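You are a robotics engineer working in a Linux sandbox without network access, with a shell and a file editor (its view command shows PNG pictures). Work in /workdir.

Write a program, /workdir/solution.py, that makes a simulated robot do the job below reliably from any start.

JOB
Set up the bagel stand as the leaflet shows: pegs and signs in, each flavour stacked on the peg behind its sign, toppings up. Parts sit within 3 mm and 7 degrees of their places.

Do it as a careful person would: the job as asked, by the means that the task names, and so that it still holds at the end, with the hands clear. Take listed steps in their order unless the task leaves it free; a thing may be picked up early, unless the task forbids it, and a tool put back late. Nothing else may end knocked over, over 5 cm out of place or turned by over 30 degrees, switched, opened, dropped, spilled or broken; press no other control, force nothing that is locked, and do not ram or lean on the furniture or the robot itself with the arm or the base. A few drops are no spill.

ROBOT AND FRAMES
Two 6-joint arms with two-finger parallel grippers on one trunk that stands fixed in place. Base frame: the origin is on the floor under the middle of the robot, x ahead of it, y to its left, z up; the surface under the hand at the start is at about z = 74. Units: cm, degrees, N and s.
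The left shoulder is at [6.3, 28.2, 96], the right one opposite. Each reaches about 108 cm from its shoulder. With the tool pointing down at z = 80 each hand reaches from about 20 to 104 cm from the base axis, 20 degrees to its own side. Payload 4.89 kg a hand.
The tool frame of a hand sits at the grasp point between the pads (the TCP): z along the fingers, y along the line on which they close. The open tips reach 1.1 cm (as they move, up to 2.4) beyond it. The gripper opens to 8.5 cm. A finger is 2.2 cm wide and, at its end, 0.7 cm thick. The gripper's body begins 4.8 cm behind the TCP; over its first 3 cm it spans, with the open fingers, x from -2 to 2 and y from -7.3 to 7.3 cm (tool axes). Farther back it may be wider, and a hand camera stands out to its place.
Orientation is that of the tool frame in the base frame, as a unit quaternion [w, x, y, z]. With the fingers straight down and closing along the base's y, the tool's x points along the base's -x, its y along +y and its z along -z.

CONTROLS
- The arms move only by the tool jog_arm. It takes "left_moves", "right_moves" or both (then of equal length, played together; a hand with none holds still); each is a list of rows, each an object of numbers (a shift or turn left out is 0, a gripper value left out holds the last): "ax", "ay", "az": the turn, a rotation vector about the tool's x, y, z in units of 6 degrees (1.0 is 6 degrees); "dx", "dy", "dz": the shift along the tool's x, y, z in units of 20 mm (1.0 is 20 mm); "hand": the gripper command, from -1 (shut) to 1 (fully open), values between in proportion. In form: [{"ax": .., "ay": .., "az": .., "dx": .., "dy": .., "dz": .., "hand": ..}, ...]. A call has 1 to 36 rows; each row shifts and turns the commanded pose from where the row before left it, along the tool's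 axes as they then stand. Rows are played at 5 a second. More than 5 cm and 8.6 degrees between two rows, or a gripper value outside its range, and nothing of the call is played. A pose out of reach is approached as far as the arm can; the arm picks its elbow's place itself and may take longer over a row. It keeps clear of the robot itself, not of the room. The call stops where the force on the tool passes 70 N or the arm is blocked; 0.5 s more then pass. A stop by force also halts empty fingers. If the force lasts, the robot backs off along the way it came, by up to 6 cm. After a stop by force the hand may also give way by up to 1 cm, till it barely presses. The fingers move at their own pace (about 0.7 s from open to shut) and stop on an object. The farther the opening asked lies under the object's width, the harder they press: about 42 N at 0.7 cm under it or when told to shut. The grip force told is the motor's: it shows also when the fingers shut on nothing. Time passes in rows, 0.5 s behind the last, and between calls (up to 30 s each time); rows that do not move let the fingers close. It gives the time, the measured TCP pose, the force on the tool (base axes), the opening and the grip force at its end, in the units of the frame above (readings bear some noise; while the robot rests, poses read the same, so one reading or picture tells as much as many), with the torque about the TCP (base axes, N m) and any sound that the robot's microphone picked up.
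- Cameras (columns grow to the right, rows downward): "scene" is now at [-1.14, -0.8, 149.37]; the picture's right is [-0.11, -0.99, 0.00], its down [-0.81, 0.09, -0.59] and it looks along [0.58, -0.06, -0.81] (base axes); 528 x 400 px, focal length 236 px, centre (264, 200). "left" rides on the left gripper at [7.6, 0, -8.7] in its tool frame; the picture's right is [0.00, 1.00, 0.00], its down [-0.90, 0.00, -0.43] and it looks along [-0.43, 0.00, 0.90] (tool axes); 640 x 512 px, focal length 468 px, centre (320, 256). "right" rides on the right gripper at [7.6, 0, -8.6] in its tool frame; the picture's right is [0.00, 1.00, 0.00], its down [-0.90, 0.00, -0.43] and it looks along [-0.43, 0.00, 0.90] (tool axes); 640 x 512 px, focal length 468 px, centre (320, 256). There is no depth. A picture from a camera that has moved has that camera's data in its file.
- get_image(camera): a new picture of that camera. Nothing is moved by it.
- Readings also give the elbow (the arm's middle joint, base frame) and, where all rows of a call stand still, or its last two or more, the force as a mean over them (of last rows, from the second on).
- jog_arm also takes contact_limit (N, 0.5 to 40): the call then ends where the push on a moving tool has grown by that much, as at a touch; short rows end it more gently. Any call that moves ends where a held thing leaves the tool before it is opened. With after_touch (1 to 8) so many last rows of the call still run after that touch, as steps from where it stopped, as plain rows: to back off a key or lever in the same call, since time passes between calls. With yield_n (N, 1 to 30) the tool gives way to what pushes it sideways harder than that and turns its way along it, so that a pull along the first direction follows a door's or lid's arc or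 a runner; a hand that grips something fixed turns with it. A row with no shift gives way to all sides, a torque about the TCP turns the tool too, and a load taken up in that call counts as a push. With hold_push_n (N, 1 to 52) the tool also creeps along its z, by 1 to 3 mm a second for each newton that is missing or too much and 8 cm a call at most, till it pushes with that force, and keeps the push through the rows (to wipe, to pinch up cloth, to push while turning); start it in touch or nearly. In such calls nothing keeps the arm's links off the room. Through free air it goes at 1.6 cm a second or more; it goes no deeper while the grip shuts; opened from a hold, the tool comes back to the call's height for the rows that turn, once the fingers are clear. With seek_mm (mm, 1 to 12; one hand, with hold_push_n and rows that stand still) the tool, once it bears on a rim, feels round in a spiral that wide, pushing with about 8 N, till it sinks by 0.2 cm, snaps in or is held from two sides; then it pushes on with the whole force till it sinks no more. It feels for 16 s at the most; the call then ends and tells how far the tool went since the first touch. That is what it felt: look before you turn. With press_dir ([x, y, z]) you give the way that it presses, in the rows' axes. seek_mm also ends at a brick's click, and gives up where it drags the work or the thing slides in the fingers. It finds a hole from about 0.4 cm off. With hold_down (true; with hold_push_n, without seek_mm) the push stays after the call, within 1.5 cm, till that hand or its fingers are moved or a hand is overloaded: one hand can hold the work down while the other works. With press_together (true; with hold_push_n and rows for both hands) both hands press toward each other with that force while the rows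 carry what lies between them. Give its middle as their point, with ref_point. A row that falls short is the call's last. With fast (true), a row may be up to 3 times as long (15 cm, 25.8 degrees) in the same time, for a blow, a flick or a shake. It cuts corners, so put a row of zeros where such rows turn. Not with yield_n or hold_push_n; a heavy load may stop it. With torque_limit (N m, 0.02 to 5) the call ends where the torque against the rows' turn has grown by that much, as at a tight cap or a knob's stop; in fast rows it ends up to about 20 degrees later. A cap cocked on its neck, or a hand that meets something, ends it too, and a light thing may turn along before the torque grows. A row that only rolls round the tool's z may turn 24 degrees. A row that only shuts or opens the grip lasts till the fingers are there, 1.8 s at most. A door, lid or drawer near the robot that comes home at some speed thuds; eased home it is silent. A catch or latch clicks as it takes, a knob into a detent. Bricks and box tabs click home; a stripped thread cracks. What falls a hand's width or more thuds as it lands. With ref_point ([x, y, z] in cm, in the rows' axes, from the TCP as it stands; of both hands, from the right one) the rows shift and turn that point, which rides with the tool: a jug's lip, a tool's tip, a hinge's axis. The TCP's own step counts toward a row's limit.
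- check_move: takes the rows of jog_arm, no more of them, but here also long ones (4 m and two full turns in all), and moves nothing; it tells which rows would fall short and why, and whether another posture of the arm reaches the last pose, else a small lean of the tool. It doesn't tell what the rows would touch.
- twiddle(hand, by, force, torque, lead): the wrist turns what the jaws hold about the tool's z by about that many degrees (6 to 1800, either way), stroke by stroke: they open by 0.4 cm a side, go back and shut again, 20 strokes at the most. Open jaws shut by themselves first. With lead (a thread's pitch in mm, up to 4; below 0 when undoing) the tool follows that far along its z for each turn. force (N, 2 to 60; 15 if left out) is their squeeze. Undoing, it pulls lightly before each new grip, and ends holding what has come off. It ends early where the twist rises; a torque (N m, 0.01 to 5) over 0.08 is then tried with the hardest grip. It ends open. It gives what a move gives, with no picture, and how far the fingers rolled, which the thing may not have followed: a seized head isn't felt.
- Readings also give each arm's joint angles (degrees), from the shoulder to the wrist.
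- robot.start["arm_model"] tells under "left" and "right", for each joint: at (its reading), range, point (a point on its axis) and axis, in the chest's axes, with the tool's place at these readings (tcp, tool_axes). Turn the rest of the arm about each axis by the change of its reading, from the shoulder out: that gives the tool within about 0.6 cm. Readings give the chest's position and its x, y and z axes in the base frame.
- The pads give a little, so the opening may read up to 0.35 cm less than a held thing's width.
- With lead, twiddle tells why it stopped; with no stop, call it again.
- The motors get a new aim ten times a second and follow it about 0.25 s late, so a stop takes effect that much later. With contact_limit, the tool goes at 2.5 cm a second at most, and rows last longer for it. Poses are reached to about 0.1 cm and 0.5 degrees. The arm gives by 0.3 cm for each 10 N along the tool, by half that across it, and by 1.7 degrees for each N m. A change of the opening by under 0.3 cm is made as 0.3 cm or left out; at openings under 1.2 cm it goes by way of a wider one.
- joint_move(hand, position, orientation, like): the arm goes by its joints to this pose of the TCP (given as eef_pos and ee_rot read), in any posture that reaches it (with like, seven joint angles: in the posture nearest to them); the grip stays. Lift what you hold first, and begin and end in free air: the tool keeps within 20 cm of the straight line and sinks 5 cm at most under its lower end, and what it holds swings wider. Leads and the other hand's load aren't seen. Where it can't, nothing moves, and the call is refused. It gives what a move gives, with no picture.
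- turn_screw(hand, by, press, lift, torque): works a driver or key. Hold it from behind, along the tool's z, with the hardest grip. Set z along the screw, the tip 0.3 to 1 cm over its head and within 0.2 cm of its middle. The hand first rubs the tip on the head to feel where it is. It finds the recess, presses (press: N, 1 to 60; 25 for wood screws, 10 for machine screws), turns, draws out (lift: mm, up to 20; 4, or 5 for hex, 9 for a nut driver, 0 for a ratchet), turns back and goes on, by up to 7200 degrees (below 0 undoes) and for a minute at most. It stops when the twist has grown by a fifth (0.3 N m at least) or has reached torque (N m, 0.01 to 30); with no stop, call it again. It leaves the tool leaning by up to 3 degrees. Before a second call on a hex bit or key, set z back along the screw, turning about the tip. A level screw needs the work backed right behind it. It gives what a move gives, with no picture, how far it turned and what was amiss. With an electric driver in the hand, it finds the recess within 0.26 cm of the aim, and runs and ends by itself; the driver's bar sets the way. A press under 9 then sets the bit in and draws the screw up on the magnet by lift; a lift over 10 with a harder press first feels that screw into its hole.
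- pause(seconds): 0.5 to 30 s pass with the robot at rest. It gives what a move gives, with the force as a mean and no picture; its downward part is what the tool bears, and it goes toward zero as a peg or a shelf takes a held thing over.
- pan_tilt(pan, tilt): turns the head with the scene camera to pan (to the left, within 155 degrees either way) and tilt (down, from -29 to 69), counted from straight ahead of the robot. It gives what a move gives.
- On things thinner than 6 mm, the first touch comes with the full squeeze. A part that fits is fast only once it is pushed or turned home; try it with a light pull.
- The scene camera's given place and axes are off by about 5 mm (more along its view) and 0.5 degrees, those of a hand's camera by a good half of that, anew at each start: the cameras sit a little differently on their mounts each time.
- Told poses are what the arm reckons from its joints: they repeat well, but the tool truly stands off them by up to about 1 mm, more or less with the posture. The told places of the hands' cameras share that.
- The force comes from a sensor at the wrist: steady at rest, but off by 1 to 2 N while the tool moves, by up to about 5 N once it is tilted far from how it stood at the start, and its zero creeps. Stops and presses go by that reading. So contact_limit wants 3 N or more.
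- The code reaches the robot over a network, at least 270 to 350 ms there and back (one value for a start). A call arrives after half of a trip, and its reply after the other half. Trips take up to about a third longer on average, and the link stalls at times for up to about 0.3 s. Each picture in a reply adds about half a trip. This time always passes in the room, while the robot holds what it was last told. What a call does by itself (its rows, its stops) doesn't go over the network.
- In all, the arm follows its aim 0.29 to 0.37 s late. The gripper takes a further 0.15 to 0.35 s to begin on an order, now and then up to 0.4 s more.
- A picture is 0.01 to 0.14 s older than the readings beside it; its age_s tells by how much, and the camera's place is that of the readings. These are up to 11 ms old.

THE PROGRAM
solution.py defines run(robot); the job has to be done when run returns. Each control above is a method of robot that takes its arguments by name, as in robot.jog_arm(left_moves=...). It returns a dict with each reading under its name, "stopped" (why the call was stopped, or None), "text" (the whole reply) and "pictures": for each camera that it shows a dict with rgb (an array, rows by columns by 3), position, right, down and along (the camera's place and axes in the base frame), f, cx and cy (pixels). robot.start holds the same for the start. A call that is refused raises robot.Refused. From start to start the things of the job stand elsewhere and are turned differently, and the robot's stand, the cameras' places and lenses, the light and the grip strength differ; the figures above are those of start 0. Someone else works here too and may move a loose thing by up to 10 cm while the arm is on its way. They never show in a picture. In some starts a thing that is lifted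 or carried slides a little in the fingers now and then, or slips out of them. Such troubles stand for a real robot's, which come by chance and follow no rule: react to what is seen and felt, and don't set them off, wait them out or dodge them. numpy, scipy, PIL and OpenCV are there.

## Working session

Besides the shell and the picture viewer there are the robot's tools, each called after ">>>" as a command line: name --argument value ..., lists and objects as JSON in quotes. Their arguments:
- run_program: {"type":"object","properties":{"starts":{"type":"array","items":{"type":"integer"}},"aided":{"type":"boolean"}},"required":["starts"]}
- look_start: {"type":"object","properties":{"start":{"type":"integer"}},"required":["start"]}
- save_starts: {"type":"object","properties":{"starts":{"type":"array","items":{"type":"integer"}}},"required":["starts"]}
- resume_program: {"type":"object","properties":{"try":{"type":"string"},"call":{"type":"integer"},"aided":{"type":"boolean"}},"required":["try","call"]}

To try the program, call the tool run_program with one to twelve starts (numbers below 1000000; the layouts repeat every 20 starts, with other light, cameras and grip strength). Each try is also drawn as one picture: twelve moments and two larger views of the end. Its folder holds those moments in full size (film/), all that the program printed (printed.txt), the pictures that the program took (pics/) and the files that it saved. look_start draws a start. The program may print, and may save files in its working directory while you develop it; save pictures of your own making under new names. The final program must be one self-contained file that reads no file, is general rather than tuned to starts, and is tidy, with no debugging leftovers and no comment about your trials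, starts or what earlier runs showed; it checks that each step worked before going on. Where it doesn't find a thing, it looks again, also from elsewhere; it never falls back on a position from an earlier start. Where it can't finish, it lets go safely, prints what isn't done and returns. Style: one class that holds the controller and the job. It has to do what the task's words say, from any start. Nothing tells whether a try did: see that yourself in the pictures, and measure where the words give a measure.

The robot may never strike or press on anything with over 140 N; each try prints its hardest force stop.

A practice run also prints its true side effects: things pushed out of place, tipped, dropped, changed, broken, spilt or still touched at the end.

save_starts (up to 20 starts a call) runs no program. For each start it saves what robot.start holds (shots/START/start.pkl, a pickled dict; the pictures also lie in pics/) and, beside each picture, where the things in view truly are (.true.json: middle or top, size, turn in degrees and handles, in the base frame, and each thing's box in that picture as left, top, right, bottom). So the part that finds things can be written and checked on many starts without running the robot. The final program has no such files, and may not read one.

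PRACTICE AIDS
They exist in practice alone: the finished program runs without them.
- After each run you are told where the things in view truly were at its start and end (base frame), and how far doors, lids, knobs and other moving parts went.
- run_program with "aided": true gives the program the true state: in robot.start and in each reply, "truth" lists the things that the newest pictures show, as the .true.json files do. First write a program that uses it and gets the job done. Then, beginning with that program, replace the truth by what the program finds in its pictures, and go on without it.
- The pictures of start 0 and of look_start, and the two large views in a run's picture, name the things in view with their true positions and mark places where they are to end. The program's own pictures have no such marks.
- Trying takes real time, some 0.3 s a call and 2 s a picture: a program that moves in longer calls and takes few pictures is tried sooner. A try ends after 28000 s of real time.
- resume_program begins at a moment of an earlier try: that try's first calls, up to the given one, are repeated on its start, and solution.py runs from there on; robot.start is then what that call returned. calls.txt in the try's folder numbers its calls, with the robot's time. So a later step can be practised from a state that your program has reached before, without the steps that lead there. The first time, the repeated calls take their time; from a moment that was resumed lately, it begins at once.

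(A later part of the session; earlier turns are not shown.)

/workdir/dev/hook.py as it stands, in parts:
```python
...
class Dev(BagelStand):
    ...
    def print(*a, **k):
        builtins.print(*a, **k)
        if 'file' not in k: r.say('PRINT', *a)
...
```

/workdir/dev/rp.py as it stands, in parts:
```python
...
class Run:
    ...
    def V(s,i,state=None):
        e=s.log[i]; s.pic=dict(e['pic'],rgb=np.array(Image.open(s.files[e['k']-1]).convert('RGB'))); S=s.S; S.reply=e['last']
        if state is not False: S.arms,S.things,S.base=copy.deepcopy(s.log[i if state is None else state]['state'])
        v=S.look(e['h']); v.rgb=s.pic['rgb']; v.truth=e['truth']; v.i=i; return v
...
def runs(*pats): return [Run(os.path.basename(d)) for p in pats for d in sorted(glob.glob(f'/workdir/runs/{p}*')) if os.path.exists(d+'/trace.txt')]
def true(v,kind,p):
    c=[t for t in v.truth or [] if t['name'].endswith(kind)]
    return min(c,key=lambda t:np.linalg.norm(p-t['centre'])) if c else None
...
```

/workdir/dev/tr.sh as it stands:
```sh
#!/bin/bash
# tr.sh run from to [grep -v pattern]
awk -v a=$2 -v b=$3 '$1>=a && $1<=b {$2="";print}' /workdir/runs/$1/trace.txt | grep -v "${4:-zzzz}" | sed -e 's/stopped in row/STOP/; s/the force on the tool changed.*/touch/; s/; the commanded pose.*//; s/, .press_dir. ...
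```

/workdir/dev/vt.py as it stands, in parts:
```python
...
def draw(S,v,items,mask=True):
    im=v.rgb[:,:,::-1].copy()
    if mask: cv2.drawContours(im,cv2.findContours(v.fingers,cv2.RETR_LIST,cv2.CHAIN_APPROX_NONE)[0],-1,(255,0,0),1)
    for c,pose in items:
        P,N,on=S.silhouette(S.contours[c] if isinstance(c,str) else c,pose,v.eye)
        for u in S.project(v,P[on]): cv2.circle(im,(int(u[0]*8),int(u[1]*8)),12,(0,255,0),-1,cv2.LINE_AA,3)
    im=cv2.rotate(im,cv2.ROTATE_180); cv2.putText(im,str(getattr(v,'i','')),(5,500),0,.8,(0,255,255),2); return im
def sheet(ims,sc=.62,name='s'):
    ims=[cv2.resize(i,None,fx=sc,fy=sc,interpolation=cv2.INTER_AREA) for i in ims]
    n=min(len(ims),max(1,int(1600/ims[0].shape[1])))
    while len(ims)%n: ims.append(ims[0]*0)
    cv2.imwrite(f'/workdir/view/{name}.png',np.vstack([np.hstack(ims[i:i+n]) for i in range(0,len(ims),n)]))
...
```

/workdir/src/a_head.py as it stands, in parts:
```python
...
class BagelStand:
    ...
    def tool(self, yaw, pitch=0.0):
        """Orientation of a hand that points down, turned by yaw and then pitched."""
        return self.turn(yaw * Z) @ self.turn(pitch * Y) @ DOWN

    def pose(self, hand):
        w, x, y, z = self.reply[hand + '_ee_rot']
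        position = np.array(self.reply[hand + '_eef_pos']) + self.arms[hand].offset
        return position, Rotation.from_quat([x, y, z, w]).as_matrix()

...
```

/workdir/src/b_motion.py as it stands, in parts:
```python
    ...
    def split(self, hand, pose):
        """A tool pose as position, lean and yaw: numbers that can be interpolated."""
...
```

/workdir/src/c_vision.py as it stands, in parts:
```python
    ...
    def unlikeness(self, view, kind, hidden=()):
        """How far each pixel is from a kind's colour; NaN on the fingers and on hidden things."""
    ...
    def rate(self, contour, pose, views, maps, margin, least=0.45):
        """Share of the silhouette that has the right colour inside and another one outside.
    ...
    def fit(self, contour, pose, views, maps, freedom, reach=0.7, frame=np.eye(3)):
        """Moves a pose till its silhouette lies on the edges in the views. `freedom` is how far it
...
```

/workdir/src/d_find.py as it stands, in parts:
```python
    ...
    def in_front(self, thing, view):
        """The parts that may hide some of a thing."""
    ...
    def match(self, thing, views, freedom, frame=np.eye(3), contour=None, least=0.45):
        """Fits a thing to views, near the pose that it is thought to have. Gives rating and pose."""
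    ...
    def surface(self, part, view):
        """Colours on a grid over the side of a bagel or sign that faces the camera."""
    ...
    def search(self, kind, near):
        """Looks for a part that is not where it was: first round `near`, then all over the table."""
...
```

View /workdir/runs/017_start7/film.png

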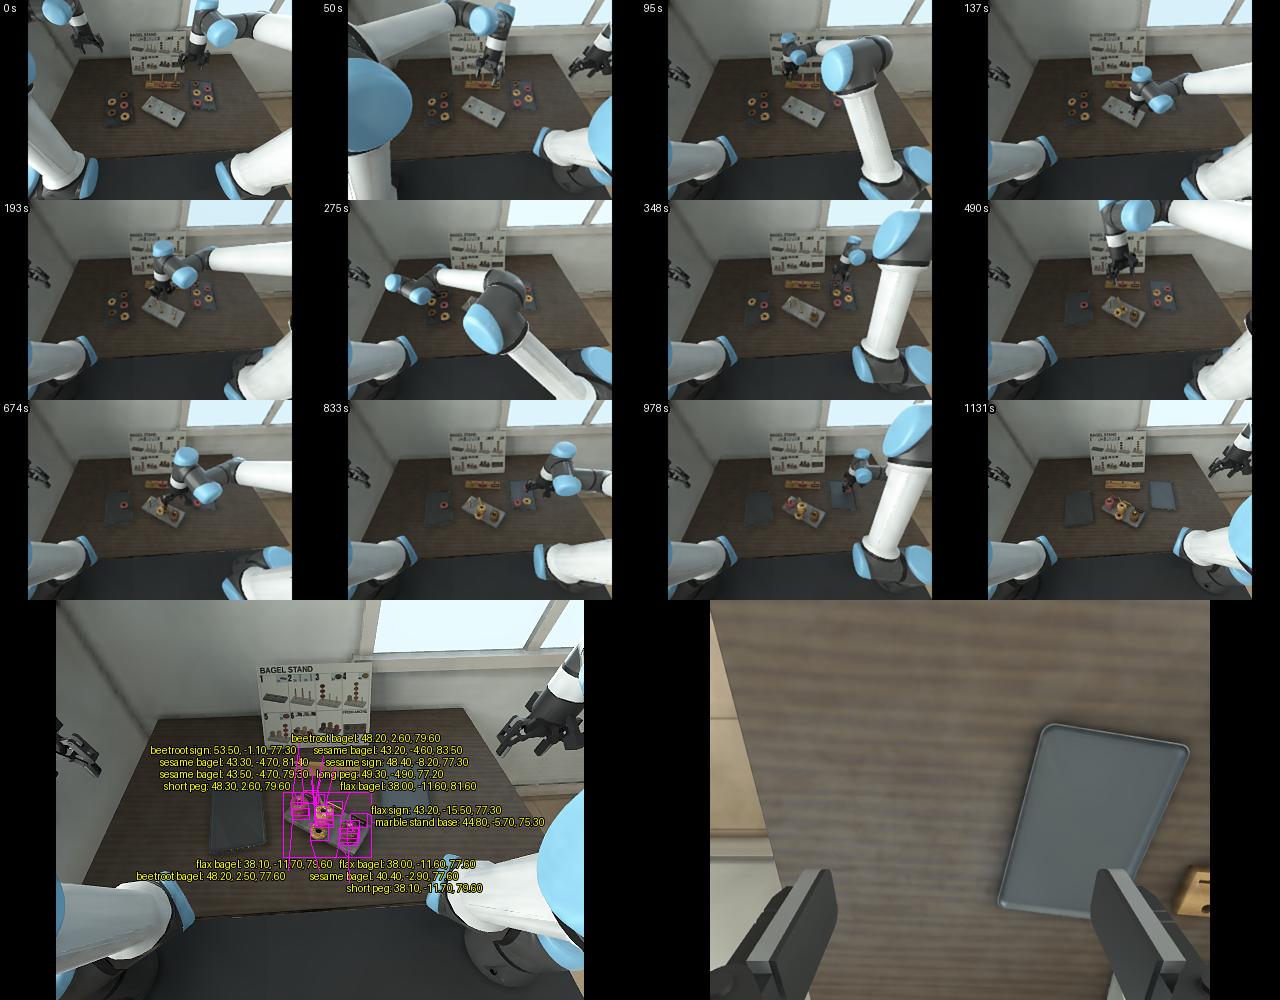

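```bash
cd /workdir; W=190 dev/tr.sh 017_start7 34 96 "  look"; echo; W=190 dev/tr.sh 017_start7 196 300 "  look"
```

```text
34  arm left [ 0.1 -0.07 0.08] [-0.22 0.13 0.13] [0.15 0.32 0.02] [ 0.07 -0.03 0. ]
34  arm right [-0. -0. -0.08] [-0.12 -0.3 0.03] [ 0.06 -0.03 0.13] [-0.02 -0.03 0. ]
34  thing base [44.85 -5.74 75.3 ] 54.4 err [ 0.05 -0.04 0. ] tilt 0
34  thing rack [67.84 -7.49 74.9 ] -95.8
34  thing tray [ 57.8 -34.76 74.6 ] -8.1
34  thing tray [50.18 23.49 74.6 ] -172.3
34  thing leaflet [87.63 -4.11 90. ] -89.9
34  thing flax bagel [59.55 20.58 75.4 ] 161.7 err [ 0.15 -0.12 0. ] tilt 0
34  thing flax bagel [45.47 26.66 75.4 ] 169.1 err [ 0.07 -0.04 0. ] tilt 0
34  thing sesame bagel [42.25 18.24 75.4 ] 91.6 err [ 0.05 -0.06 0. ] tilt 0
34  thing sesame bagel [54.06 27.96 75.4 ] -159.6 err [ 0.06 -0.04 0. ] tilt 0
34  thing beetroot bagel [50.87 19.49 75.4 ] 74.7 err [ 0.07 -0.11 0. ] tilt 0
34  thing flax bagel [ 67.07 -32.1 75.4 ] -21.4 err [ 0.17 -0. 0. ] tilt 0
34  thing sesame bagel [ 58.38 -30.81 75.4 ] 40.4 err [ 0.08 -0.01 0. ] tilt 0
34  thing beetroot bagel [ 49.81 -29.33 75.4 ] 44.7 err [ 0.11 -0.03 0. ] tilt 0
34  thing sesame bagel [ 52.72 -37.86 75.4 ] -7.9 err [ 0.02 -0.06 0. ] tilt 0
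34  thing beetroot bagel [ 61.33 -39.39 75.4 ] 75.3 err [ 11.63 -10.09 0. ] tilt 0
34  thing sesame sign [66.67 2.03 76.9 ] -95.4 err [0.27 0.03 0. ] tilt 0
34  thing beetroot sign [65.58 -7.04 76.9 ] -96.0 err [ 0.08 -0.04 -0. ] tilt 0
34  thing flax sign [ 64.65 -16.03 76.9 ] -95.8 err [ 0.15 -0.13 -0. ] tilt 0
34  thing short peg [70.91 1.48 79.2 ] -95.8 err [ 0.11 -0.02 0. ] tilt 0
34  thing short peg [69.98 -7.48 79.2 ] -95.8 err [ 0.08 -0.08 -0. ] tilt 0
34  thing long peg [ 68.98 -16.44 80.2 ] -95.8 err [ 0.08 -0.04 -0. ] tilt 0
34  ATTEMPT short peg [-8.8 2. 4.3]
35  plan right 1.01 seat [70.91 1.48 81.74 0. 0. -0. 24.24] [ 38.1 -11.74 82.14 -0. 0. 0. 24.43]
36  jog r 8 [70.94 1.46 93.05] w 3.0 0.0 F [-0.1 0.5 0.1]
37  match short peg approach 0.66 moved [ 0.01 -0.04 0. ] [-0. -0. -0.] err [ 0.12 -0.07 0. ] tilt 0
38  jog r 3 [70.93 1.36 87.13] w 3.0 0.1 F [ 0.1 -0.2 0.5]
39  match short peg approach 0.72 moved [-0.09 0. -0. ] [-0. -0. -0.] err [ 0.03 -0.07 0. ] tilt 0
40  jog r 11 [70.79 1.39 81.87] w 3.0 0.0 F [0. 0.2 0.6] {'contact_limit': 5}
41  match short peg approach 0.78 moved [0.81 0.37 0. ] [-0. -0. -0.] err [0.84 0.3 0. ] tilt 0
42  jog r 6 [70.78 1.45 93.17] w 3.0 0.0 F [0.2 0.1 0.2]
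42  ATTEMPT short peg [-8.8 2. 4.3]
43  plan right 1.13 seat [71.64 1.8 81.74 -0. 0. 0. 54.24] [ 38.1 -11.74 82.14 -0. 0. 0. 54.43]
44  jog r 7 [71.64 1.84 93.09] w 3.0 0.0 F [-0.4 0.6 0. ]
45  match short peg approach 0.41 moved [-0.7 -0.32 -0. ] [ 0. -0. -0.] err [ 0.14 -0.02 -0. ] tilt 0
46  jog r 4 [70.98 1.43 87.13] w 3.0 0.2 F [0.1 0.5 0.2]
47  match short peg approach 0.63 moved [-0.09 -0.07 -0. ] [-0. -0. -0.] err [ 0.06 -0.09 -0. ] tilt 0
48  jog r 11 [70.88 1.46 81.8 ] w 3.0 0.1 F [0.3 0.1 0.3] {'contact_limit': 5}
49  match short peg approach 0.64 moved [0.75 0.98 0. ] [-0. -0. 0.] err [ 0.8 0.9 -0. ] tilt 0
50  jog r 6 [70.86 1.46 93.1 ] w 3.0 0.1 F [0.3 0.3 0.1]
50  ATTEMPT short peg [-8.8 2. 4.3]
51  plan right 1.14 seat [71.6 2.4 81.74 -0. -0. 0. -5.76] [ 38.1 -11.74 82.14 -0. 0. 0. -5.57]
52  jog r 11 [71.6 2.42 93.04] w 3.0 0.1 F [0. 0.2 0.2]
53  match short peg approach 0.61 moved [-0.7 -0.91 -0. ] [-0. -0. -0.] err [ 0.1 -0.01 -0. ] tilt 0
54  jog r 1 [71.61 2.41 93.05] w 3.0 0.1 F [ 0.1 -0.1 0.4]
54  ATTEMPT short peg [-8.8 2. 4.3]
55  plan right 1.38 seat [70.9 1.49 81.74 -0. -0. 0. 84.24] [ 38.1 -11.74 82.14 -0. 0. 0. 54.43]
56  jog r 15 [70.86 1.48 93.18] w 3.0 0.0 F [0.2 0.1 0.1]
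57  match short peg approach 0.48 moved [ 0.51 -0.16 -0. ] [-0. -0. -0.] err [ 0.62 -0.17 -0. ] tilt 0
58  jog r 4 [71.49 1.27 87.14] w 3.0 0.0 F [-0.4 0.4 0.3]
59  match short peg approach 0.41 moved [-0.54 0.1 -0. ] [0. 0. 0.] err [ 0.08 -0.07 -0. ] tilt 0
60  jog r 11 [70.97 1.51 81.84] w 3.0 0.0 F [-0.1 0.8 0.3] {'contact_limit': 5}
61  match short peg approach 0.55 moved [-0.01 -0.03 -0. ] [-0. -0. -0.] err [ 0.07 -0.09 -0. ] tilt 0
62  jog r 5 [70.95 1.51 81.83] w 1.18 20.6 F [-0.8 0.7 0.6]
63  jog r 4 [70.94 1.5 84.41] w 1.18 20.6 F [ 0.1 0.6 -0.3]
64  jog r 22 [ 38.17 -11.72 84.83] w 1.18 20.5 F [ 0.4 0. -0.4]
65  match short peg check_hold 1.00 moved [ 0.04 -0.02 0.09] [-0. -0.1 0. ] err [ 0.04 -0.04 0.09] tilt 0
65  match base check_base 0.99 moved [ 0.02 -0.02 0. ] [-0. 0. -0.] err [ 0.06 -0.06 0. ] tilt 0
66  jog r 1 [ 38.18 -11.75 84.63] w 1.18 20.9 F [-0.4 -0.1 -0.1]
67  jog r 1 [ 38.17 -11.62 84.64] w 1.18 20.7 F [-0.3 0.3 0. ]
68  jog r 9 [ 38.15 -11.64 82.2 ] w 1.18 20.6 F [-1.6 -1.5 5.5] {'contact_limit': 16}
69  jog r 5 [ 38.14 -11.63 82.21] w 2.96 0.1 F [ 0.2 -0.1 0.6]
70  jog r 3 [ 38.11 -11.63 84.01] w 2.96 0.1 F [ 0. -0.6 -0.3]
71  jog r 2 [ 38.14 -11.66 90.12] w 2.96 0.0 F [-0.1 -0.3 -0.4]
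72  match short peg seated 0.97 moved [ 0.02 -0.02 -0.01] [-0. -0.1 -0. ] err [ 0.04 -0.07 -0.01] tilt 0
72  ATTEMPT long peg [0. 2. 5.3]
73  plan right 1.02 seat [ 68.98 -16.44 83.74 0. 0. -0. 24.24] [43.24 -4.59 84.14 -0. 0. 0. 24.41]
74  jog r 11 [ 68.98 -16.51 95.1 ] w 2.96 0.1 F [-0.6 0.4 -0.4]
75  match long peg approach 0.72 moved [0.03 0.01 0. ] [-0. -0. 0.] err [ 0.11 -0.03 -0. ] tilt 0
76  jog r 3 [ 69.05 -16.46 89.13] w 2.96 0.0 F [ 0.3 -0.3 0.4]
77  match long peg approach 0.78 moved [-0.09 -0.02 -0. ] [-0. -0. 0.] err [ 0.02 -0.05 -0. ] tilt 0
78  jog r 11 [ 68.95 -16.4 83.78] w 2.96 0.2 F [-0.2 -0.2 0. ] {'contact_limit': 5}
79  match long peg approach 0.81 moved [0.81 0.34 0. ] [-0. -0. 0.] err [ 0.83 0.29 -0. ] tilt 0
80  jog r 6 [ 68.92 -16.45 95.19] w 2.96 0.0 F [-0.3 0.2 0.2]
80  ATTEMPT long peg [0. 2. 5.3]
81  plan right 1.11 seat [ 69.73 -16.11 83.74 -0. 0. 0. -5.76] [43.24 -4.59 84.14 -0. 0. 0. 4.41]
82  jog r 7 [ 69.8 -16.2 95.15] w 2.96 0.0 F [-0.5 -0.2 0.2]
83  match long peg approach 0.72 moved [-0.03 -0.3 0. ] [-0. 0. 0.] err [ 0.8 -0.01 -0. ] tilt 0
84  jog r 4 [ 69.69 -16.42 89.08] w 2.96 0.0 F [ 0.6 -0.1 0.3]
85  match long peg approach 0.78 moved [0. 0.01 0. ] [ 0. -0. -0.] err [ 0.8 0.01 -0. ] tilt 0
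86  jog r 11 [ 69.67 -16.4 83.84] w 2.96 0.0 F [-0.5 0.2 0.8] {'contact_limit': 5}
87  match long peg approach 0.94 moved [-0.01 -0.1 0. ] [-0. 0. 0.] err [ 0.79 -0.09 -0. ] tilt 0
88  jog r 5 [ 69.66 -16.4 83.85] w 1.18 20.7 F [-0.4 0.2 0.8]
89  jog r 4 [ 69.63 -16.41 86.42] w 1.18 20.7 F [-0.1 -0.2 0.1]
90  jog r 19 [43.2 -4.62 86.73] w 1.18 21.0 F [-0.4 0. 0.7]
91  match long peg check_hold 0.91 moved [-0. -0. -0.03] [0. 0. 0.] err [ 0.74 0.09 -0.05] tilt 0
91  match base check_base 1.00 moved [-0.01 0.06 0. ] [ 0. -0. 0.1] err [ 0.05 -0. 0. ] tilt 0
92  jog r 9 [43.29 -4.58 84.75] w 1.18 20.5 F [ 1.1 -2. 13.8] {'contact_limit': 16}
93  jog r 5 [43.29 -4.6 84.75] w 2.96 0.1 F [ 0.4 -0.3 0.7]
94  jog r 2 [43.23 -4.58 86.2 ] w 2.96 0.1 F [-0.2 -0.4 -0.6]
95  jog r 2 [43.21 -4.52 92.7 ] w 2.96 0.0 F [-0.4 0. -0.1]
96  match long peg seated 0.68 moved [-0. 0.2 0.04] [-0.8 0.2 0. ] err [-5.28 -1.14 3.44] tilt 90
96  ATTEMPT short peg [8.8 2. 4.3]

196  match flax bagel seated 0.99 moved [-0.01 0.07 -0.04] [ 0.1 -0. -0. ] err [ 0.1 -0.04 -0.04] tilt 0
196  ATTEMPT sesame bagel [0. 2. 2.3]
197  plan right 3.57 seat [ 42.53 18.01 76.86 22.38 28.2 -0. -38.44] [ 43.55 -4.7 79.06 15.51 32.49 -0. -25.52]
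198  jog r 14 [46.57 14.8 84.05] w 6.62 0.0 F [0.1 2.7 3. ]
199  match sesame bagel approach 0.96 moved [0.04 0.07 0. ] [ 0. 0. -0.] err [0.09 0.01 0. ] tilt 0
200  jog r 4 [43.87 17.04 79.2 ] w 6.62 0.0 F [-0.4 3.2 2.9]
201  match sesame bagel approach 0.89 moved [-0.01 0.02 0. ] [0. 0. 0.] err [0.08 0.03 0. ] tilt 0
201  top sesame bagel p93 0.147 seen 1.00 halves 132 122 z [ 0. -0. 1.]
202  jog r 6 [42.54 18.07 76.86] w 6.62 0.1 F [0.1 2.7 3. ] {'contact_limit': 5}
203  match sesame bagel approach 0.81 moved [ 0.03 -0.02 0. ] [-0. -0. 0.] err [0.11 0. 0. ] tilt 0
204  jog r 5 [42.57 18.06 76.9 ] w 5.29 0.5 F [0. 2.8 3.5]
205  jog r 5 [42.57 18.06 76.9 ] w 5.77 0.0 F [0. 2.8 3.4]
206  jog r 5 [42.57 18.05 76.91] w 5.22 2.4 F [-0.3 2.7 4.1]
207  jog r 5 [42.56 18.08 76.91] w 5.59 0.0 F [0.2 2.8 3.7]
208  jog r 5 [42.56 18.08 76.92] w 5.14 2.7 F [0.2 3. 4.3]
209  jog r 4 [42.55 18.08 79.49] w 5.14 3.0 F [-0.7 3.1 2.9]
210  jog r 19 [43.53 -4.75 89.54] w 5.14 3.0 F [0.2 2.7 2.9]
211  match sesame bagel check_hold 0.74 moved [-0.01 0.02 0.06] [0. 0. 0.] err [0.11 0.01 0.08] tilt 0
211  match base check_base 0.08 moved [-0.03 -0.05 -0. ] [ 0. -0. -0.1] err [ 0.02 -0.06 0. ] tilt 0
211  match base check_base 1.00 moved [-0.04 -0.01 -0. ] [-0. 0. -0.] err [ 0.01 -0.01 0. ] tilt 0
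212  jog r 22 [43.44 -4.72 79.48] w 5.14 3.4 F [-0.2 2.6 2.3] {'contact_limit': 5} STOP 22 (right hand): touch
213  jog r 1 [43.54 -4.73 79.19] w 5.14 3.5 F [0.1 2.7 3.6] {'contact_limit': 4} STOP 1 (right hand): touch
214  jog r 5 [43.54 -4.73 79.19] w 6.62 0.1 F [-0.3 3. 3.5]
215  jog r 3 [44.56 -5.19 80.81] w 6.62 0.0 F [-0.7 3. 2.3]
216  jog r 2 [47.8 -6.71 85.67] w 6.62 0.1 F [0.1 3. 2.7]
217  match sesame bagel seated 0.99 moved [-0.03 -0.08 -0.01] [ 0. -0. 0.] err [-0.01 0.17 -0.71] tilt 19
217  ATTEMPT sesame bagel [0. 2. 4.3]
218  plan right 3.72 seat [ 54.34 27.73 76.86 22.94 27.75 -0. -39.58] [ 43.52 -4.76 81.06 20.91 29.3 -0. -35.52]
219  jog r 15 [58.35 24.43 84.02] w 6.62 0.0 F [-0.4 3.4 2.6]
220  match sesame bagel approach 0.99 moved [0.04 0.01 0. ] [ 0. 0. -0.] err [ 0.1 -0.03 0. ] tilt 0
221  jog r 3 [55.65 26.69 79.2 ] w 6.62 0.0 F [-0.1 2.7 3.2]
222  match sesame bagel approach 0.80 moved [-0.01 -0.02 0. ] [0. 0. 0.] err [ 0.1 -0.05 0. ] tilt 0
222  top sesame bagel p93 0.155 seen 1.00 halves 138 128 z [ 0. -0. 1.]
223  jog r 6 [54.4 27.73 76.91] w 6.62 0.1 F [0. 3.2 3.3] {'contact_limit': 5}
224  match sesame bagel approach 0.74 moved [0.02 0.01 0. ] [-0. -0. 0.] err [ 0.12 -0.04 0. ] tilt 0
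225  jog r 5 [54.38 27.72 76.92] w 5.29 0.7 F [-0.1 3. 3.6]
226  jog r 5 [54.38 27.72 76.92] w 5.7 0.0 F [-0.2 3. 3.2]
227  jog r 5 [54.39 27.72 76.94] w 5.22 2.0 F [0.3 3. 3.8]
228  jog r 5 [54.39 27.72 76.94] w 5.59 0.1 F [0.3 2.9 3.7]
229  jog r 5 [54.4 27.72 76.97] w 5.14 4.3 F [0.2 3. 3.7]
230  jog r 4 [54.4 27.71 79.51] w 5.14 3.9 F [0.2 3.6 2.6]
231  jog r 23 [43.44 -4.71 89.76] w 5.14 4.6 F [-0.1 3.3 2.9]
232  match sesame bagel check_hold 0.65 moved [-0.02 -0. -0.13] [-0. 0. -0.] err [ 0.12 0. -0.15] tilt 0
232  match base check_base 0.04 moved [-0.05 0.03 -0. ] [-0. 0. 0.] err [0. 0.02 0. ] tilt 0
232  match base check_base 1.00 moved [-0.04 -0.01 -0. ] [-0. 0. -0.] err [ 0.01 -0.02 0. ] tilt 0
233  jog r 1 [43.55 -4.74 89.8 ] w 5.14 4.4 F [-0.1 3.1 2.9]
234  jog r 17 [43.57 -4.67 81.58] w 5.14 4.3 F [-0.6 4. 4.7] {'contact_limit': 5} STOP 17 (right hand): touch
235  jog r 1 [43.58 -4.73 81.51] w 5.14 3.9 F [-0.5 3. 2.9] {'contact_limit': 4} STOP 1 (right hand): touch
236  jog r 5 [43.58 -4.73 81.53] w 6.59 0.0 F [-0.2 3.2 3. ]
237  jog r 3 [44.51 -5.39 83.2 ] w 6.59 0.1 F [-0.3 2.8 2.8]
238  jog r 2 [47.37 -7.5 88.04] w 6.59 0.0 F [0.2 2.7 3. ]
239  match sesame bagel seated 0.21 moved [0.24 0.01 0.01] [-0. 0. -0.] err [-0.44 1.26 1.31] tilt 19
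240  jog r 26 [46.54 -8.61 94.89] w 8.51 0.0 F [-0.1 0.4 -0.8]
241  match base check_base 0.91 moved [ 0.03 -0.05 -0. ] [ 0. 0. -0.] err [ 0.08 -0.06 0. ] tilt 0
241  match sesame bagel seated 0.46 moved [-0.08 0.36 0.42] [ 0. 0. -0.] err [-0.73 1.57 1.72] tilt 19
242  jog r 8 [45.04 -5.08 95.74] w 8.51 0.1 F [-0.2 -0.7 -0.9]
243  match base check_base 0.94 moved [-0.02 0.01 -0. ] [ 0. -0. -0.] err [ 0.06 -0.04 0. ] tilt 0
243  match sesame bagel seated 0.30 moved [ 0.33 -0.07 0.26] [-0. -0. 0.] err [-0.33 1.15 1.56] tilt 19
244  jog r 8 [46.59 -8.59 94.92] w 8.51 0.0 F [-0.5 0.8 0. ]
245  match base check_base 0.91 moved [-0. -0.01 -0. ] [0. 0. 0.] err [ 0.06 -0.05 -0. ] tilt 0
245  match sesame bagel seated 0.42 moved [-0.09 0.2 0.6 ] [0. 0.1 0. ] err [-0.75 1.41 1.9 ] tilt 19
246  jog r 8 [45.09 -5.08 95.69] w 8.51 0.1 F [ 0.3 -0.6 -0.3]
247  match base check_base 0.94 moved [ 0.01 -0. -0. ] [ 0. 0. -0.] err [ 0.07 -0.05 -0. ] tilt 0
247  match sesame bagel seated 0.31 moved [ 0.16 -0. -0.36] [-0. -0. 0.] err [-0.5 1.21 0.94] tilt 19
248  jog r 21 [ 42.2 -5.23 106.99] w 8.51 0.0 F [-0.3 0.1 0.1]
249  detect rack [79] 0.74 [68. -7.6 74.9] 0.58 [77.6 -1.2 74.9] 0.57 [77.1 -5.6 74.9]
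249  detect tray [79] 0.73 [ 57.8 -35. 74.6] 0.72 [ 52.6 -38.7 74.6] 0.67 [50.3 23.7 74.6]
249  detect leaflet [79] 0.49 [ 59. -39. 76.] 0.45 [ 46.5 -31.4 76. ] 0.38 [ 65.7 -40. 76. ]
249  detect sesame bagel [79] 1.00 [41.5 -2.6 80. ] 1.00 [41.8 -2. 77.9] 1.00 [41.8 -2.2 77.9]
250  jog r 14 [36.39 2.36 95.61] w 8.51 0.0 F [-0.1 -0.6 -0.3]
252  jog r 14 [36.45 -6.27 95.91] w 8.51 0.1 F [-0.1 0. -0.6]
254  jog r 7 [43.34 -1.32 97.05] w 8.51 0.1 F [-0.7 -0.3 1.1]
256  jog r 15 [44.66 -8.92 95.61] w 8.51 0.0 F [0. 1.4 0. ]
257  detect sesame bagel [80, 81, 82, 83] 0.92 [41.7 -2.3 78.8] 0.91 [41.8 -2.3 78.8] 0.91 [41.7 -2.3 78.8]
257  match sesame bagel inspect 0.86 moved [ 0. -0. 0.01] [-0.4 -0.9 0.4] err [ 0.04 -0.02 0.01] tilt 44
257  match sesame bagel inspect 0.86 moved [-0. 0. -0.] [-0. -0. 0.] err [ 0.04 -0.02 0. ] tilt 44
257  top sesame bagel p93 0.079 seen 1.00 halves 77 81 z [-0.5 0.53 0.69] FLIPPED
257  inspect sesame bagel [41.54 -2.56 80.01] -> (array([41.74, -2.32, 78.8 ]), array([0.32, 0.65, 0.69]), 'err [ 0.04 -0.02 0. ] tilt 44')
257  ATTEMPT sesame bagel [0. 2. 4.3]
258  plan right 3.33 seat [ 41.74 -1.98 79.94 -16.76 0.17 0. -31.24] [ 43.84 -4.95 80.56 18.7 30.76 -0. -31.3 ]
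259  jog r 23 [41.75 0.57 88.43] w 6.59 0.0 F [-0.4 -0.9 -0.5]
260  match sesame bagel approach 0.89 moved [ 0.01 -0.01 -0. ] [-0. -0. 0.] err [ 0.05 -0.03 0. ] tilt 44
261  jog r 4 [41.72 -1.26 82.68] w 6.59 0.1 F [ 0.2 -0.7 -0.3]
262  match sesame bagel approach 0.81 moved [ 0.02 -0.01 0. ] [0. 0. 0.] err [ 0.07 -0.04 0. ] tilt 44
262  top sesame bagel p93 0.141 seen 1.00 halves 128 118 z [-0.5 0.53 0.69]
263  jog r 6 [41.79 -1.98 80.03] w 6.59 0.1 F [ 0. -0.9 -0.1] {'contact_limit': 5}
264  match sesame bagel approach 0.77 moved [ 0.01 -0.02 0. ] [-0. -0. 0.] err [ 0.08 -0.06 0. ] tilt 44
265  jog r 5 [41.78 -1.97 80.04] w 5.37 0.2 F [-0.3 -0.8 -0.6]
266  jog r 5 [41.78 -1.97 80.04] w 5.74 0.1 F [-0.1 -0.8 -0.4]
267  jog r 5 [41.78 -1.97 80.05] w 5.25 1.8 F [-0.3 -0.8 -0.3]
268  jog r 5 [41.78 -1.97 80.05] w 5.51 0.1 F [-0.2 -0.8 -0.4]
269  jog r 5 [41.78 -1.96 80.07] w 5.14 4.1 F [-0.3 -0.7 0.4]
270  jog r 4 [41.76 -1.98 82.66] w 5.14 4.8 F [-0.3 -0.5 -0.8]
271  jog r 19 [43.85 -4.95 89.21] w 5.14 4.2 F [-0.5 2.7 2.8]
272  match sesame bagel check_hold 0.57 moved [-0.05 0.03 -0.04] [ 0. 0. -0.] err [ 0.09 -0.04 -0.14] tilt 3
272  match base check_base 0.20 moved [-0.15 0. -0. ] [ 0. 0. -0.] err [-0.08 -0.05 -0. ] tilt 0
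272  match base check_base 1.00 moved [-0.04 0. -0. ] [-0. 0. -0.] err [ 0.03 -0.05 -0. ] tilt 0
273  jog r 17 [43.98 -4.97 80.87] w 5.14 3.9 F [-0.7 3.1 4.4] {'contact_limit': 5} STOP 17 (right hand): touch
274  jog r 1 [43.93 -4.98 80.84] w 5.14 3.6 F [-0.7 3.6 5.3] {'contact_limit': 4}
275  jog r 5 [43.91 -4.98 80.71] w 6.62 0.1 F [0.5 3.1 3. ]
276  jog r 2 [44.89 -5.68 82.33] w 6.62 0.0 F [-0.5 2.9 2.5]
277  jog r 2 [47.92 -7.46 87.17] w 6.62 0.0 F [-0.3 2.8 2.6]
278  match sesame bagel seated 0.45 moved [ 0.17 -0.18 -0.23] [-0. -0. -0.] err [ 0.71 -0.97 0.27] tilt 58
279  jog r 25 [46.57 -8.61 94.91] w 8.51 0.1 F [-0.7 0.4 -0.4]
280  match base check_base 0.95 moved [-0.01 0.01 -0. ] [-0. 0. -0.] err [ 0.06 -0.04 -0. ] tilt 0
280  match sesame bagel seated 0.30 moved [ 0.11 0.19 -0.47] [-0. 0. -0.] err [ 0.65 -0.58 0.03] tilt 58
281  jog r 8 [45.11 -5.07 95.61] w 8.51 0.0 F [ 0.4 -0.9 -0.4]
282  match base check_base 0.95 moved [ 0.01 -0. -0. ] [ 0. 0. -0.] err [ 0.07 -0.04 -0. ] tilt 0
282  match sesame bagel seated 0.49 moved [ 0.21 -0.22 -0.47] [-0. 0. -0.] err [ 0.75 -1. 0.03] tilt 58
283  jog r 8 [46.59 -8.61 94.93] w 8.51 0.1 F [-0.5 0.8 0.3]
284  match base check_base 0.95 moved [-0.02 0.01 -0. ] [-0. 0. 0.] err [ 0.05 -0.03 -0. ] tilt 0
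284  match sesame bagel seated 0.28 moved [ 0.05 0.04 -0.01] [ 0. -0. -0.] err [ 0.57 -0.73 0.49] tilt 58
285  jog r 8 [45.11 -5.12 95.68] w 8.51 0.0 F [-0.3 -1.1 -0.9]
286  match base check_base 0.95 moved [ 0.02 -0.01 -0. ] [ 0. 0. -0.] err [ 0.07 -0.04 -0. ] tilt 0
286  match sesame bagel seated 0.44 moved [ 0.49 -0.12 -0.19] [-0. 0. -0.] err [ 1.03 -0.9 0.31] tilt 58
287  jog r 21 [ 42.25 -5.33 106.96] w 8.51 0.0 F [-0.4 0. 0.1]
288  detect rack [93] 0.73 [68. -7.6 74.9] 0.58 [77.6 -1.2 74.9] 0.57 [77.1 -5.6 74.9]
288  detect tray [93] 0.77 [ 52.6 -38.8 74.6] 0.73 [ 57.8 -35.1 74.6] 0.56 [50.3 23.7 74.6]
288  detect leaflet [93] 0.47 [ 69.4 -37.9 76. ] 0.45 [ 56. -38.4 76. ] 0.42 [ 49.5 -34.9 76. ]
288  detect sesame bagel [93] 0.98 [44.5 -6.8 79.7] 0.98 [44.7 -6.8 78.3] 0.97 [44.9 -6.8 77.4]
289  jog r 15 [40.03 -1.3 95.39] w 8.51 0.0 F [-0.1 -0.5 -1. ]
291  jog r 14 [39.03 -9.86 95.67] w 8.51 0.0 F [ 0.1 0.1 -0.5]
293  jog r 7 [46.47 -5.81 96.66] w 8.51 0.1 F [-0.9 0.8 1. ]
295  jog r 15 [ 46.88 -13.52 95.4 ] w 8.51 0.1 F [-0.4 1. 0. ]
296  detect sesame bagel [94, 95, 96, 97] 0.82 [44.5 -6.6 78.4] 0.81 [44.6 -6.5 77.9] 0.81 [44.5 -6.6 78.4]
296  match sesame bagel inspect 0.80 moved [ 0.02 0.03 -0.18] [-6. -8.6 -3.5] err [ 0.1 -0.07 -0.04] tilt 19
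296  match sesame bagel inspect 0.81 moved [ 0. 0. -0.01] [-0.5 -0.3 -0.2] err [ 0.1 -0.07 -0.05] tilt 19
296  top sesame bagel p93 0.088 seen 0.88 halves 75 75 z [-0.28 -0.18 0.94] FLIPPED
296  inspect sesame bagel [44.52 -6.85 79.72] -> (array([44.5 , -6.57, 78.25]), array([-0.28, -0.17, 0.94]), 'err [ 0.1 -0.07 -0.05] tilt 19')
296  ATTEMPT sesame bagel [0. 2. 4.3]
297  plan right 6.19 seat [44.88 -6.83 79.34 13.36 20.1 -0. -2.2 ] [43.91 -4.63 80.57 2.82 35.89 -0. -4.5 ]
298  jog r 19 [47.84 -8.85 87.48] w 6.62 0.1 F [-0.3 1.5 2.2]
299  match sesame bagel approach 0.85 moved [-0.03 0.04 -0. ] [-0. -0. -0.] err [ 0.07 -0.03 -0.05] tilt 19
300  jog r 4 [45.74 -7.44 81.96] w 6.62 0.0 F [0.3 2.3 2.6]
```

```bash
cd /workdir; grep "  look" runs/017_start7/trace.txt | awk '$1>=37 && $1<=96 {printf "%s:%s ",$1,$4}'; cd dev; cat vt.py; python3 rp.py 0.66 017_start7:16,17,28,29,30,31,32,33,34
```

```text
37:15 39:16 41:17 45:18 47:19 49:20 53:21 57:22 59:23 61:24 65:25 72:26 75:27 77:28 79:29 83:30 85:31 87:32 91:33 96:34 import pickle,sys,time,numpy as np,cv2
np.set_printoptions(suppress=True,linewidth=200,precision=2)
import os
src=''.join(open('/workdir/src/'+f).read() for f in sorted(os.listdir('/workdir/src')) if f[0] in 'abcdefg' and f.endswith('.py'))
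exec(compile(src,'stand','exec'),globals())
class Fake:
    def __init__(s,log): s.log=log; s.start=log[0]['last']
    def get_image(s,camera): return {'pictures':{camera:s.cur['pic']}}
def mk(run):
    log=pickle.load(open(f'/workdir/runs/{run}/log.pkl','rb')); S=BagelStand(Fake(log))
    def V(i):
        S.robot.cur=log[i]; S.reply=log[i]['last']; v=S.look(log[i]['h']); v.rgb=log[i]['pic']['rgb']; v.truth=log[i].get('truth'); v.i=i; return v
    return S,V,log
def yaw(R): return round(float(np.degrees(np.arctan2(R[1,0],R[0,0]))),1)
def draw(S,v,items,mask=True):
    im=v.rgb[:,:,::-1].copy()
    if mask: cv2.drawContours(im,cv2.findContours(v.fingers,cv2.RETR_LIST,cv2.CHAIN_APPROX_NONE)[0],-1,(255,0,0),1)
    for c,pose in items:
        P,N,on=S.silhouette(S.contours[c] if isinstance(c,str) else c,pose,v.eye)
        for u in S.project(v,P[on]): cv2.circle(im,(int(u[0]*8),int(u[1]*8)),12,(0,255,0),-1,cv2.LINE_AA,3)
    im=cv2.rotate(im,cv2.ROTATE_180); cv2.putText(im,str(getattr(v,'i','')),(5,500),0,.8,(0,255,255),2); return im
def sheet(ims,sc=.62,name='s'):
    ims=[cv2.resize(i,None,fx=sc,fy=sc,interpolation=cv2.INTER_AREA) for i in ims]
    n=min(len(ims),max(1,int(1600/ims[0].shape[1])))
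    while len(ims)%n: ims.append(ims[0]*0)
    cv2.imwrite(f'/workdir/view/{name}.png',np.vstack([np.hstack(ims[i:i+n]) for i in range(0,len(ims),n)]))
def calib(S,V,idx=(2,3,4,5,6,7),show=True):
    vs=[V(i) for i in idx]; t=time.time()
    f=S.detect('base',vs[:1]); pose=f[0][1]; best=[]
    for fl in (0,180):
        m=[S.unlikeness(vs[0],'base')]; p=S.fit(S.marks,(pose[0],S.turn(fl*Z)@pose[1]),vs[:1],m,np.array([1,1,0,0,0,3.]))
        best.append((float(S.rate(S.marks,p,vs[:1],m,.2)),p))
    best.sort(key=lambda a:-a[0]); base=S.thing('base',best[0][1]); r,pose=S.calibrate(vs[0].hand,vs[1:],base); a=S.arms[vs[0].hand]
    b=[t for t in vs[0].truth if 'base' in t['name']][0]
    if show: print([round(x[0],2) for x in f[:3]],[round(x[0],2) for x in best],'cal',round(float(r),2),pose[0]-b['centre'],yaw(pose[1]),b['yaw'],a.camera_shift,S.angles(a.camera_turn),a.white,round(time.time()-t,1))
    a.offset=np.array([0,0,75.3-pose[0][2]]); base.pose=(pose[0]+a.offset,pose[1]); return base
```

```bash
cd /workdir/dev; python3 rp.py 0.8 017_start7:17,28,29,31,33,34
```

```text
(no output)
```

View /workdir/view/s.png

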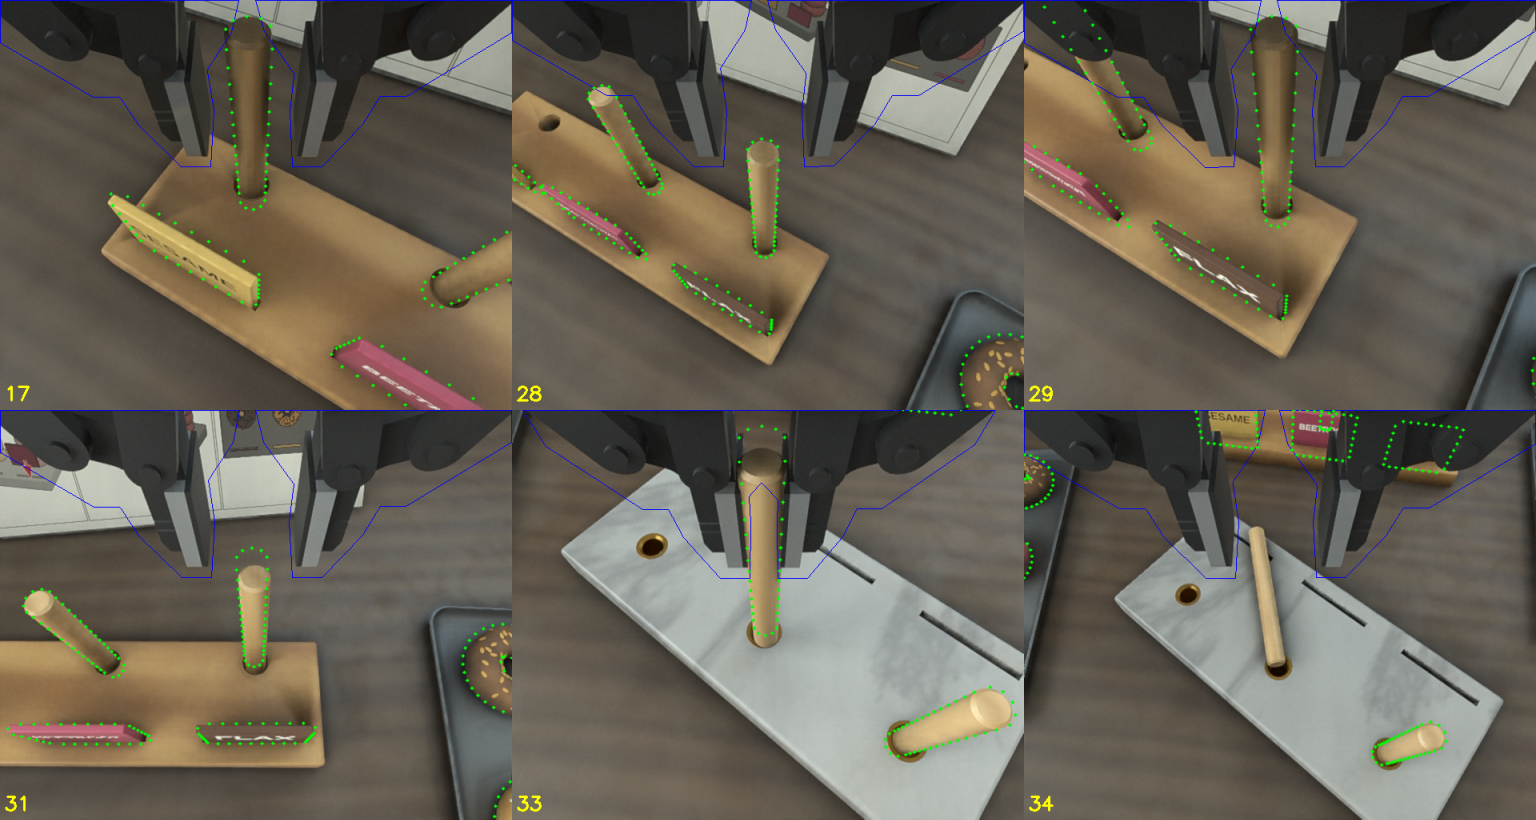

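```bash
cd /workdir/dev; cat > reg.py <<'E'
# replay of approach looks: cached cases
from rp import *
import re
def cases(pats,what):
    for R in runs(*pats):
        T=open(R.d+'/trace.txt').read().split('\n'); i=None; done=set()
        for l in T:
            m=re.search(r'  look (\d+)',l)
            if m: i=int(m[1])
            m=re.search(r'match (.*) %s (\d\.\d\d)'%what,l)
            if m and i not in done: done.add(i); yield R,i,m[1],float(m[2])
E
cat > u8.py <<'E'
from reg import *
out=[]
for R,i,kind,r0 in cases(['014','016','017'],'approach'):
    if 'bagel' in kind: continue
    v=R.V(i); S=R.S; tool=S.pose(v.hand)
    part=min((t for t in S.things if t.kind==kind and not t.placed),key=lambda t:np.linalg.norm(np.cross(t.pose[0]-tool[0],tool[1][:,2])))
    t=true(v,kind,part.pose[0])
    if t is None or part.support is None: continue
    part.pose=(np.array(t['centre'])+[.08,-.05,0]+np.r_[S.random.normal(0,.1,2),0],part.pose[1])
    contour=S.contours[kind]; surface=part.support.pose[0][2]+part.support.size[2]/2
    bare=part.pose[0][2]+contour[0]@part.pose[1][2]>surface+.2; contour=[c[bare] for c in contour]
    maps=[S.unlikeness(v,kind,S.in_front(part,v))]
    fr=np.array((0.4,0.4,0,0,0,2.*('sign' in kind)))
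    p=S.fit(contour,part.pose,[v],maps,fr); r=float(S.rate(contour,p,[v],maps,.2,.3))
    r2,p2=S.match(part,[v],fr,least=.3)
    back=(part.pose[0]-tool[0])@tool[1][:,2]
    out.append((kind,back,r,np.linalg.norm(p[0]-t['centre']),r2,np.linalg.norm(p2[0]-t['centre']),R.name,i))
for form in ('peg','flax sign','sesame sign','beetroot sign'):
    for lo,hi in ((-9,4.5),(4.5,10),(10,30)):
        if 'sign' in form: lo,hi=lo-1.5,hi-1.5
        a=np.array([o[2:6] for o in out if form in o[0] and lo<o[1]<=hi])
        if len(a): print(form,lo,len(a),'single r',np.sort(a[:,0])[:4],'err',np.sort(a[:,1])[-4:],'multi r',np.sort(a[:,2])[:3],'err',np.sort(a[:,3])[-4:])
print([(o[6],o[7],round(o[2],2),round(o[3],2)) for o in out if o[3]>.3 or o[2]<.42])
E
python3 u8.py
```

```text
peg -9 28 single r [0.5  0.55 0.59 0.69] err [0.15 0.15 0.18 0.19] multi r [0.5  0.55 0.59] err [1.14 1.15 1.17 1.18]
peg 4.5 28 single r [0.45 0.51 0.63 0.68] err [0.13 0.15 0.15 0.15] multi r [0.45 0.51 0.63] err [0.13 0.15 0.15 0.15]
peg 10 30 single r [0.4  0.41 0.52 0.59] err [0.16 0.17 0.18 0.19] multi r [0.41 0.43 0.52] err [0.17 0.18 0.19 0.81]
flax sign -10.5 7 single r [0.03 0.33 0.5  0.5 ] err [0.12 0.13 0.14 0.2 ] multi r [0.33 0.38 0.5 ] err [0.12 0.13 0.14 0.38]
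flax sign 3.0 8 single r [0.17 0.3  0.35 0.41] err [0.1  0.12 0.17 0.17] multi r [0.17 0.3  0.35] err [0.1  0.12 0.17 0.17]
flax sign 8.5 8 single r [0.43 0.52 0.54 0.56] err [0.18 0.18 0.19 0.22] multi r [0.43 0.52 0.54] err [0.18 0.18 0.19 0.22]
sesame sign -10.5 7 single r [1. 1. 1. 1.] err [0.07 0.09 0.1  0.13] multi r [1. 1. 1.] err [0.07 0.09 0.1  0.13]
sesame sign 3.0 8 single r [1. 1. 1. 1.] err [0.05 0.06 0.13 0.15] multi r [1. 1. 1.] err [0.05 0.06 0.13 0.15]
sesame sign 8.5 8 single r [1. 1. 1. 1.] err [0.08 0.1  0.15 0.17] multi r [1. 1. 1.] err [0.08 0.1  0.15 0.17]
beetroot sign -10.5 7 single r [0.99 0.99 1.   1.  ] err [0.07 0.08 0.09 0.11] multi r [0.99 0.99 1.  ] err [0.07 0.08 0.09 0.11]
beetroot sign 3.0 7 single r [1. 1. 1. 1.] err [0.09 0.1  0.11 0.12] multi r [1. 1. 1.] err [0.09 0.1  0.11 0.12]
beetroot sign 8.5 7 single r [1. 1. 1. 1.] err [0.09 0.09 0.13 0.14] multi r [1. 1. 1.] err [0.09 0.09 0.13 0.14]
[('014_start0', 91, 0.41, np.float64(0.1)), ('016_start1', 102, 0.3, np.float64(0.17)), ('016_start1', 107, 0.17, np.float64(0.12)), ('016_start1', 108, 0.03, np.float64(0.2)), ('017_start1', 94, 0.35, np.float64(0.17)), ('017_start1', 95, 0.33, np.float64(0.14)), ('017_start7', 22, 0.4, np.float64(0.07)), ('017_start7', 38, 0.41, np.float64(0.18))]
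```

```bash
cd /workdir/dev; cat > u9.py <<'E'
from rp import *
ims=[]
for r,i in (('016_start1',107),('016_start1',108),('017_start1',95)):
    R=Run(r); v=R.V(i); S=R.S
    part=[t for t in S.things if t.kind=='flax sign'][0]
    c,_=S.surface(part,v); c=c.reshape(-1,3); c=c[np.isfinite(c[:,0])]; print(np.percentile(c,[20,50,80],axis=0).T, S.arms[v.hand].white)
    ims.append(draw(S,v,[(part.kind,part.pose)]))
    d=S.unlikeness(v,'flax sign'); ims.append(cv2.rotate(cv2.applyColorMap(np.uint8(np.nan_to_num(d,nan=8)*31),cv2.COLORMAP_JET),cv2.ROTATE_180))
sheet(ims[::2]+ims[1::2],.8)
E
python3 u9.py
```

```text
[[ 0.52  0.62  0.65]
 [-0.01  0.03  0.04]
 [ 3.8   3.96  4.22]] [ 0.03 -0.03  0.  ]
[[ 0.58  0.65  0.66]
 [-0.03  0.03  0.04]
 [ 3.8   3.95  4.23]] [ 0.03 -0.03  0.  ]
[[ 0.58  0.64  0.66]
 [-0.02  0.03  0.04]
 [ 3.81  3.96  4.23]] [ 0.04 -0.03  0.  ]
```

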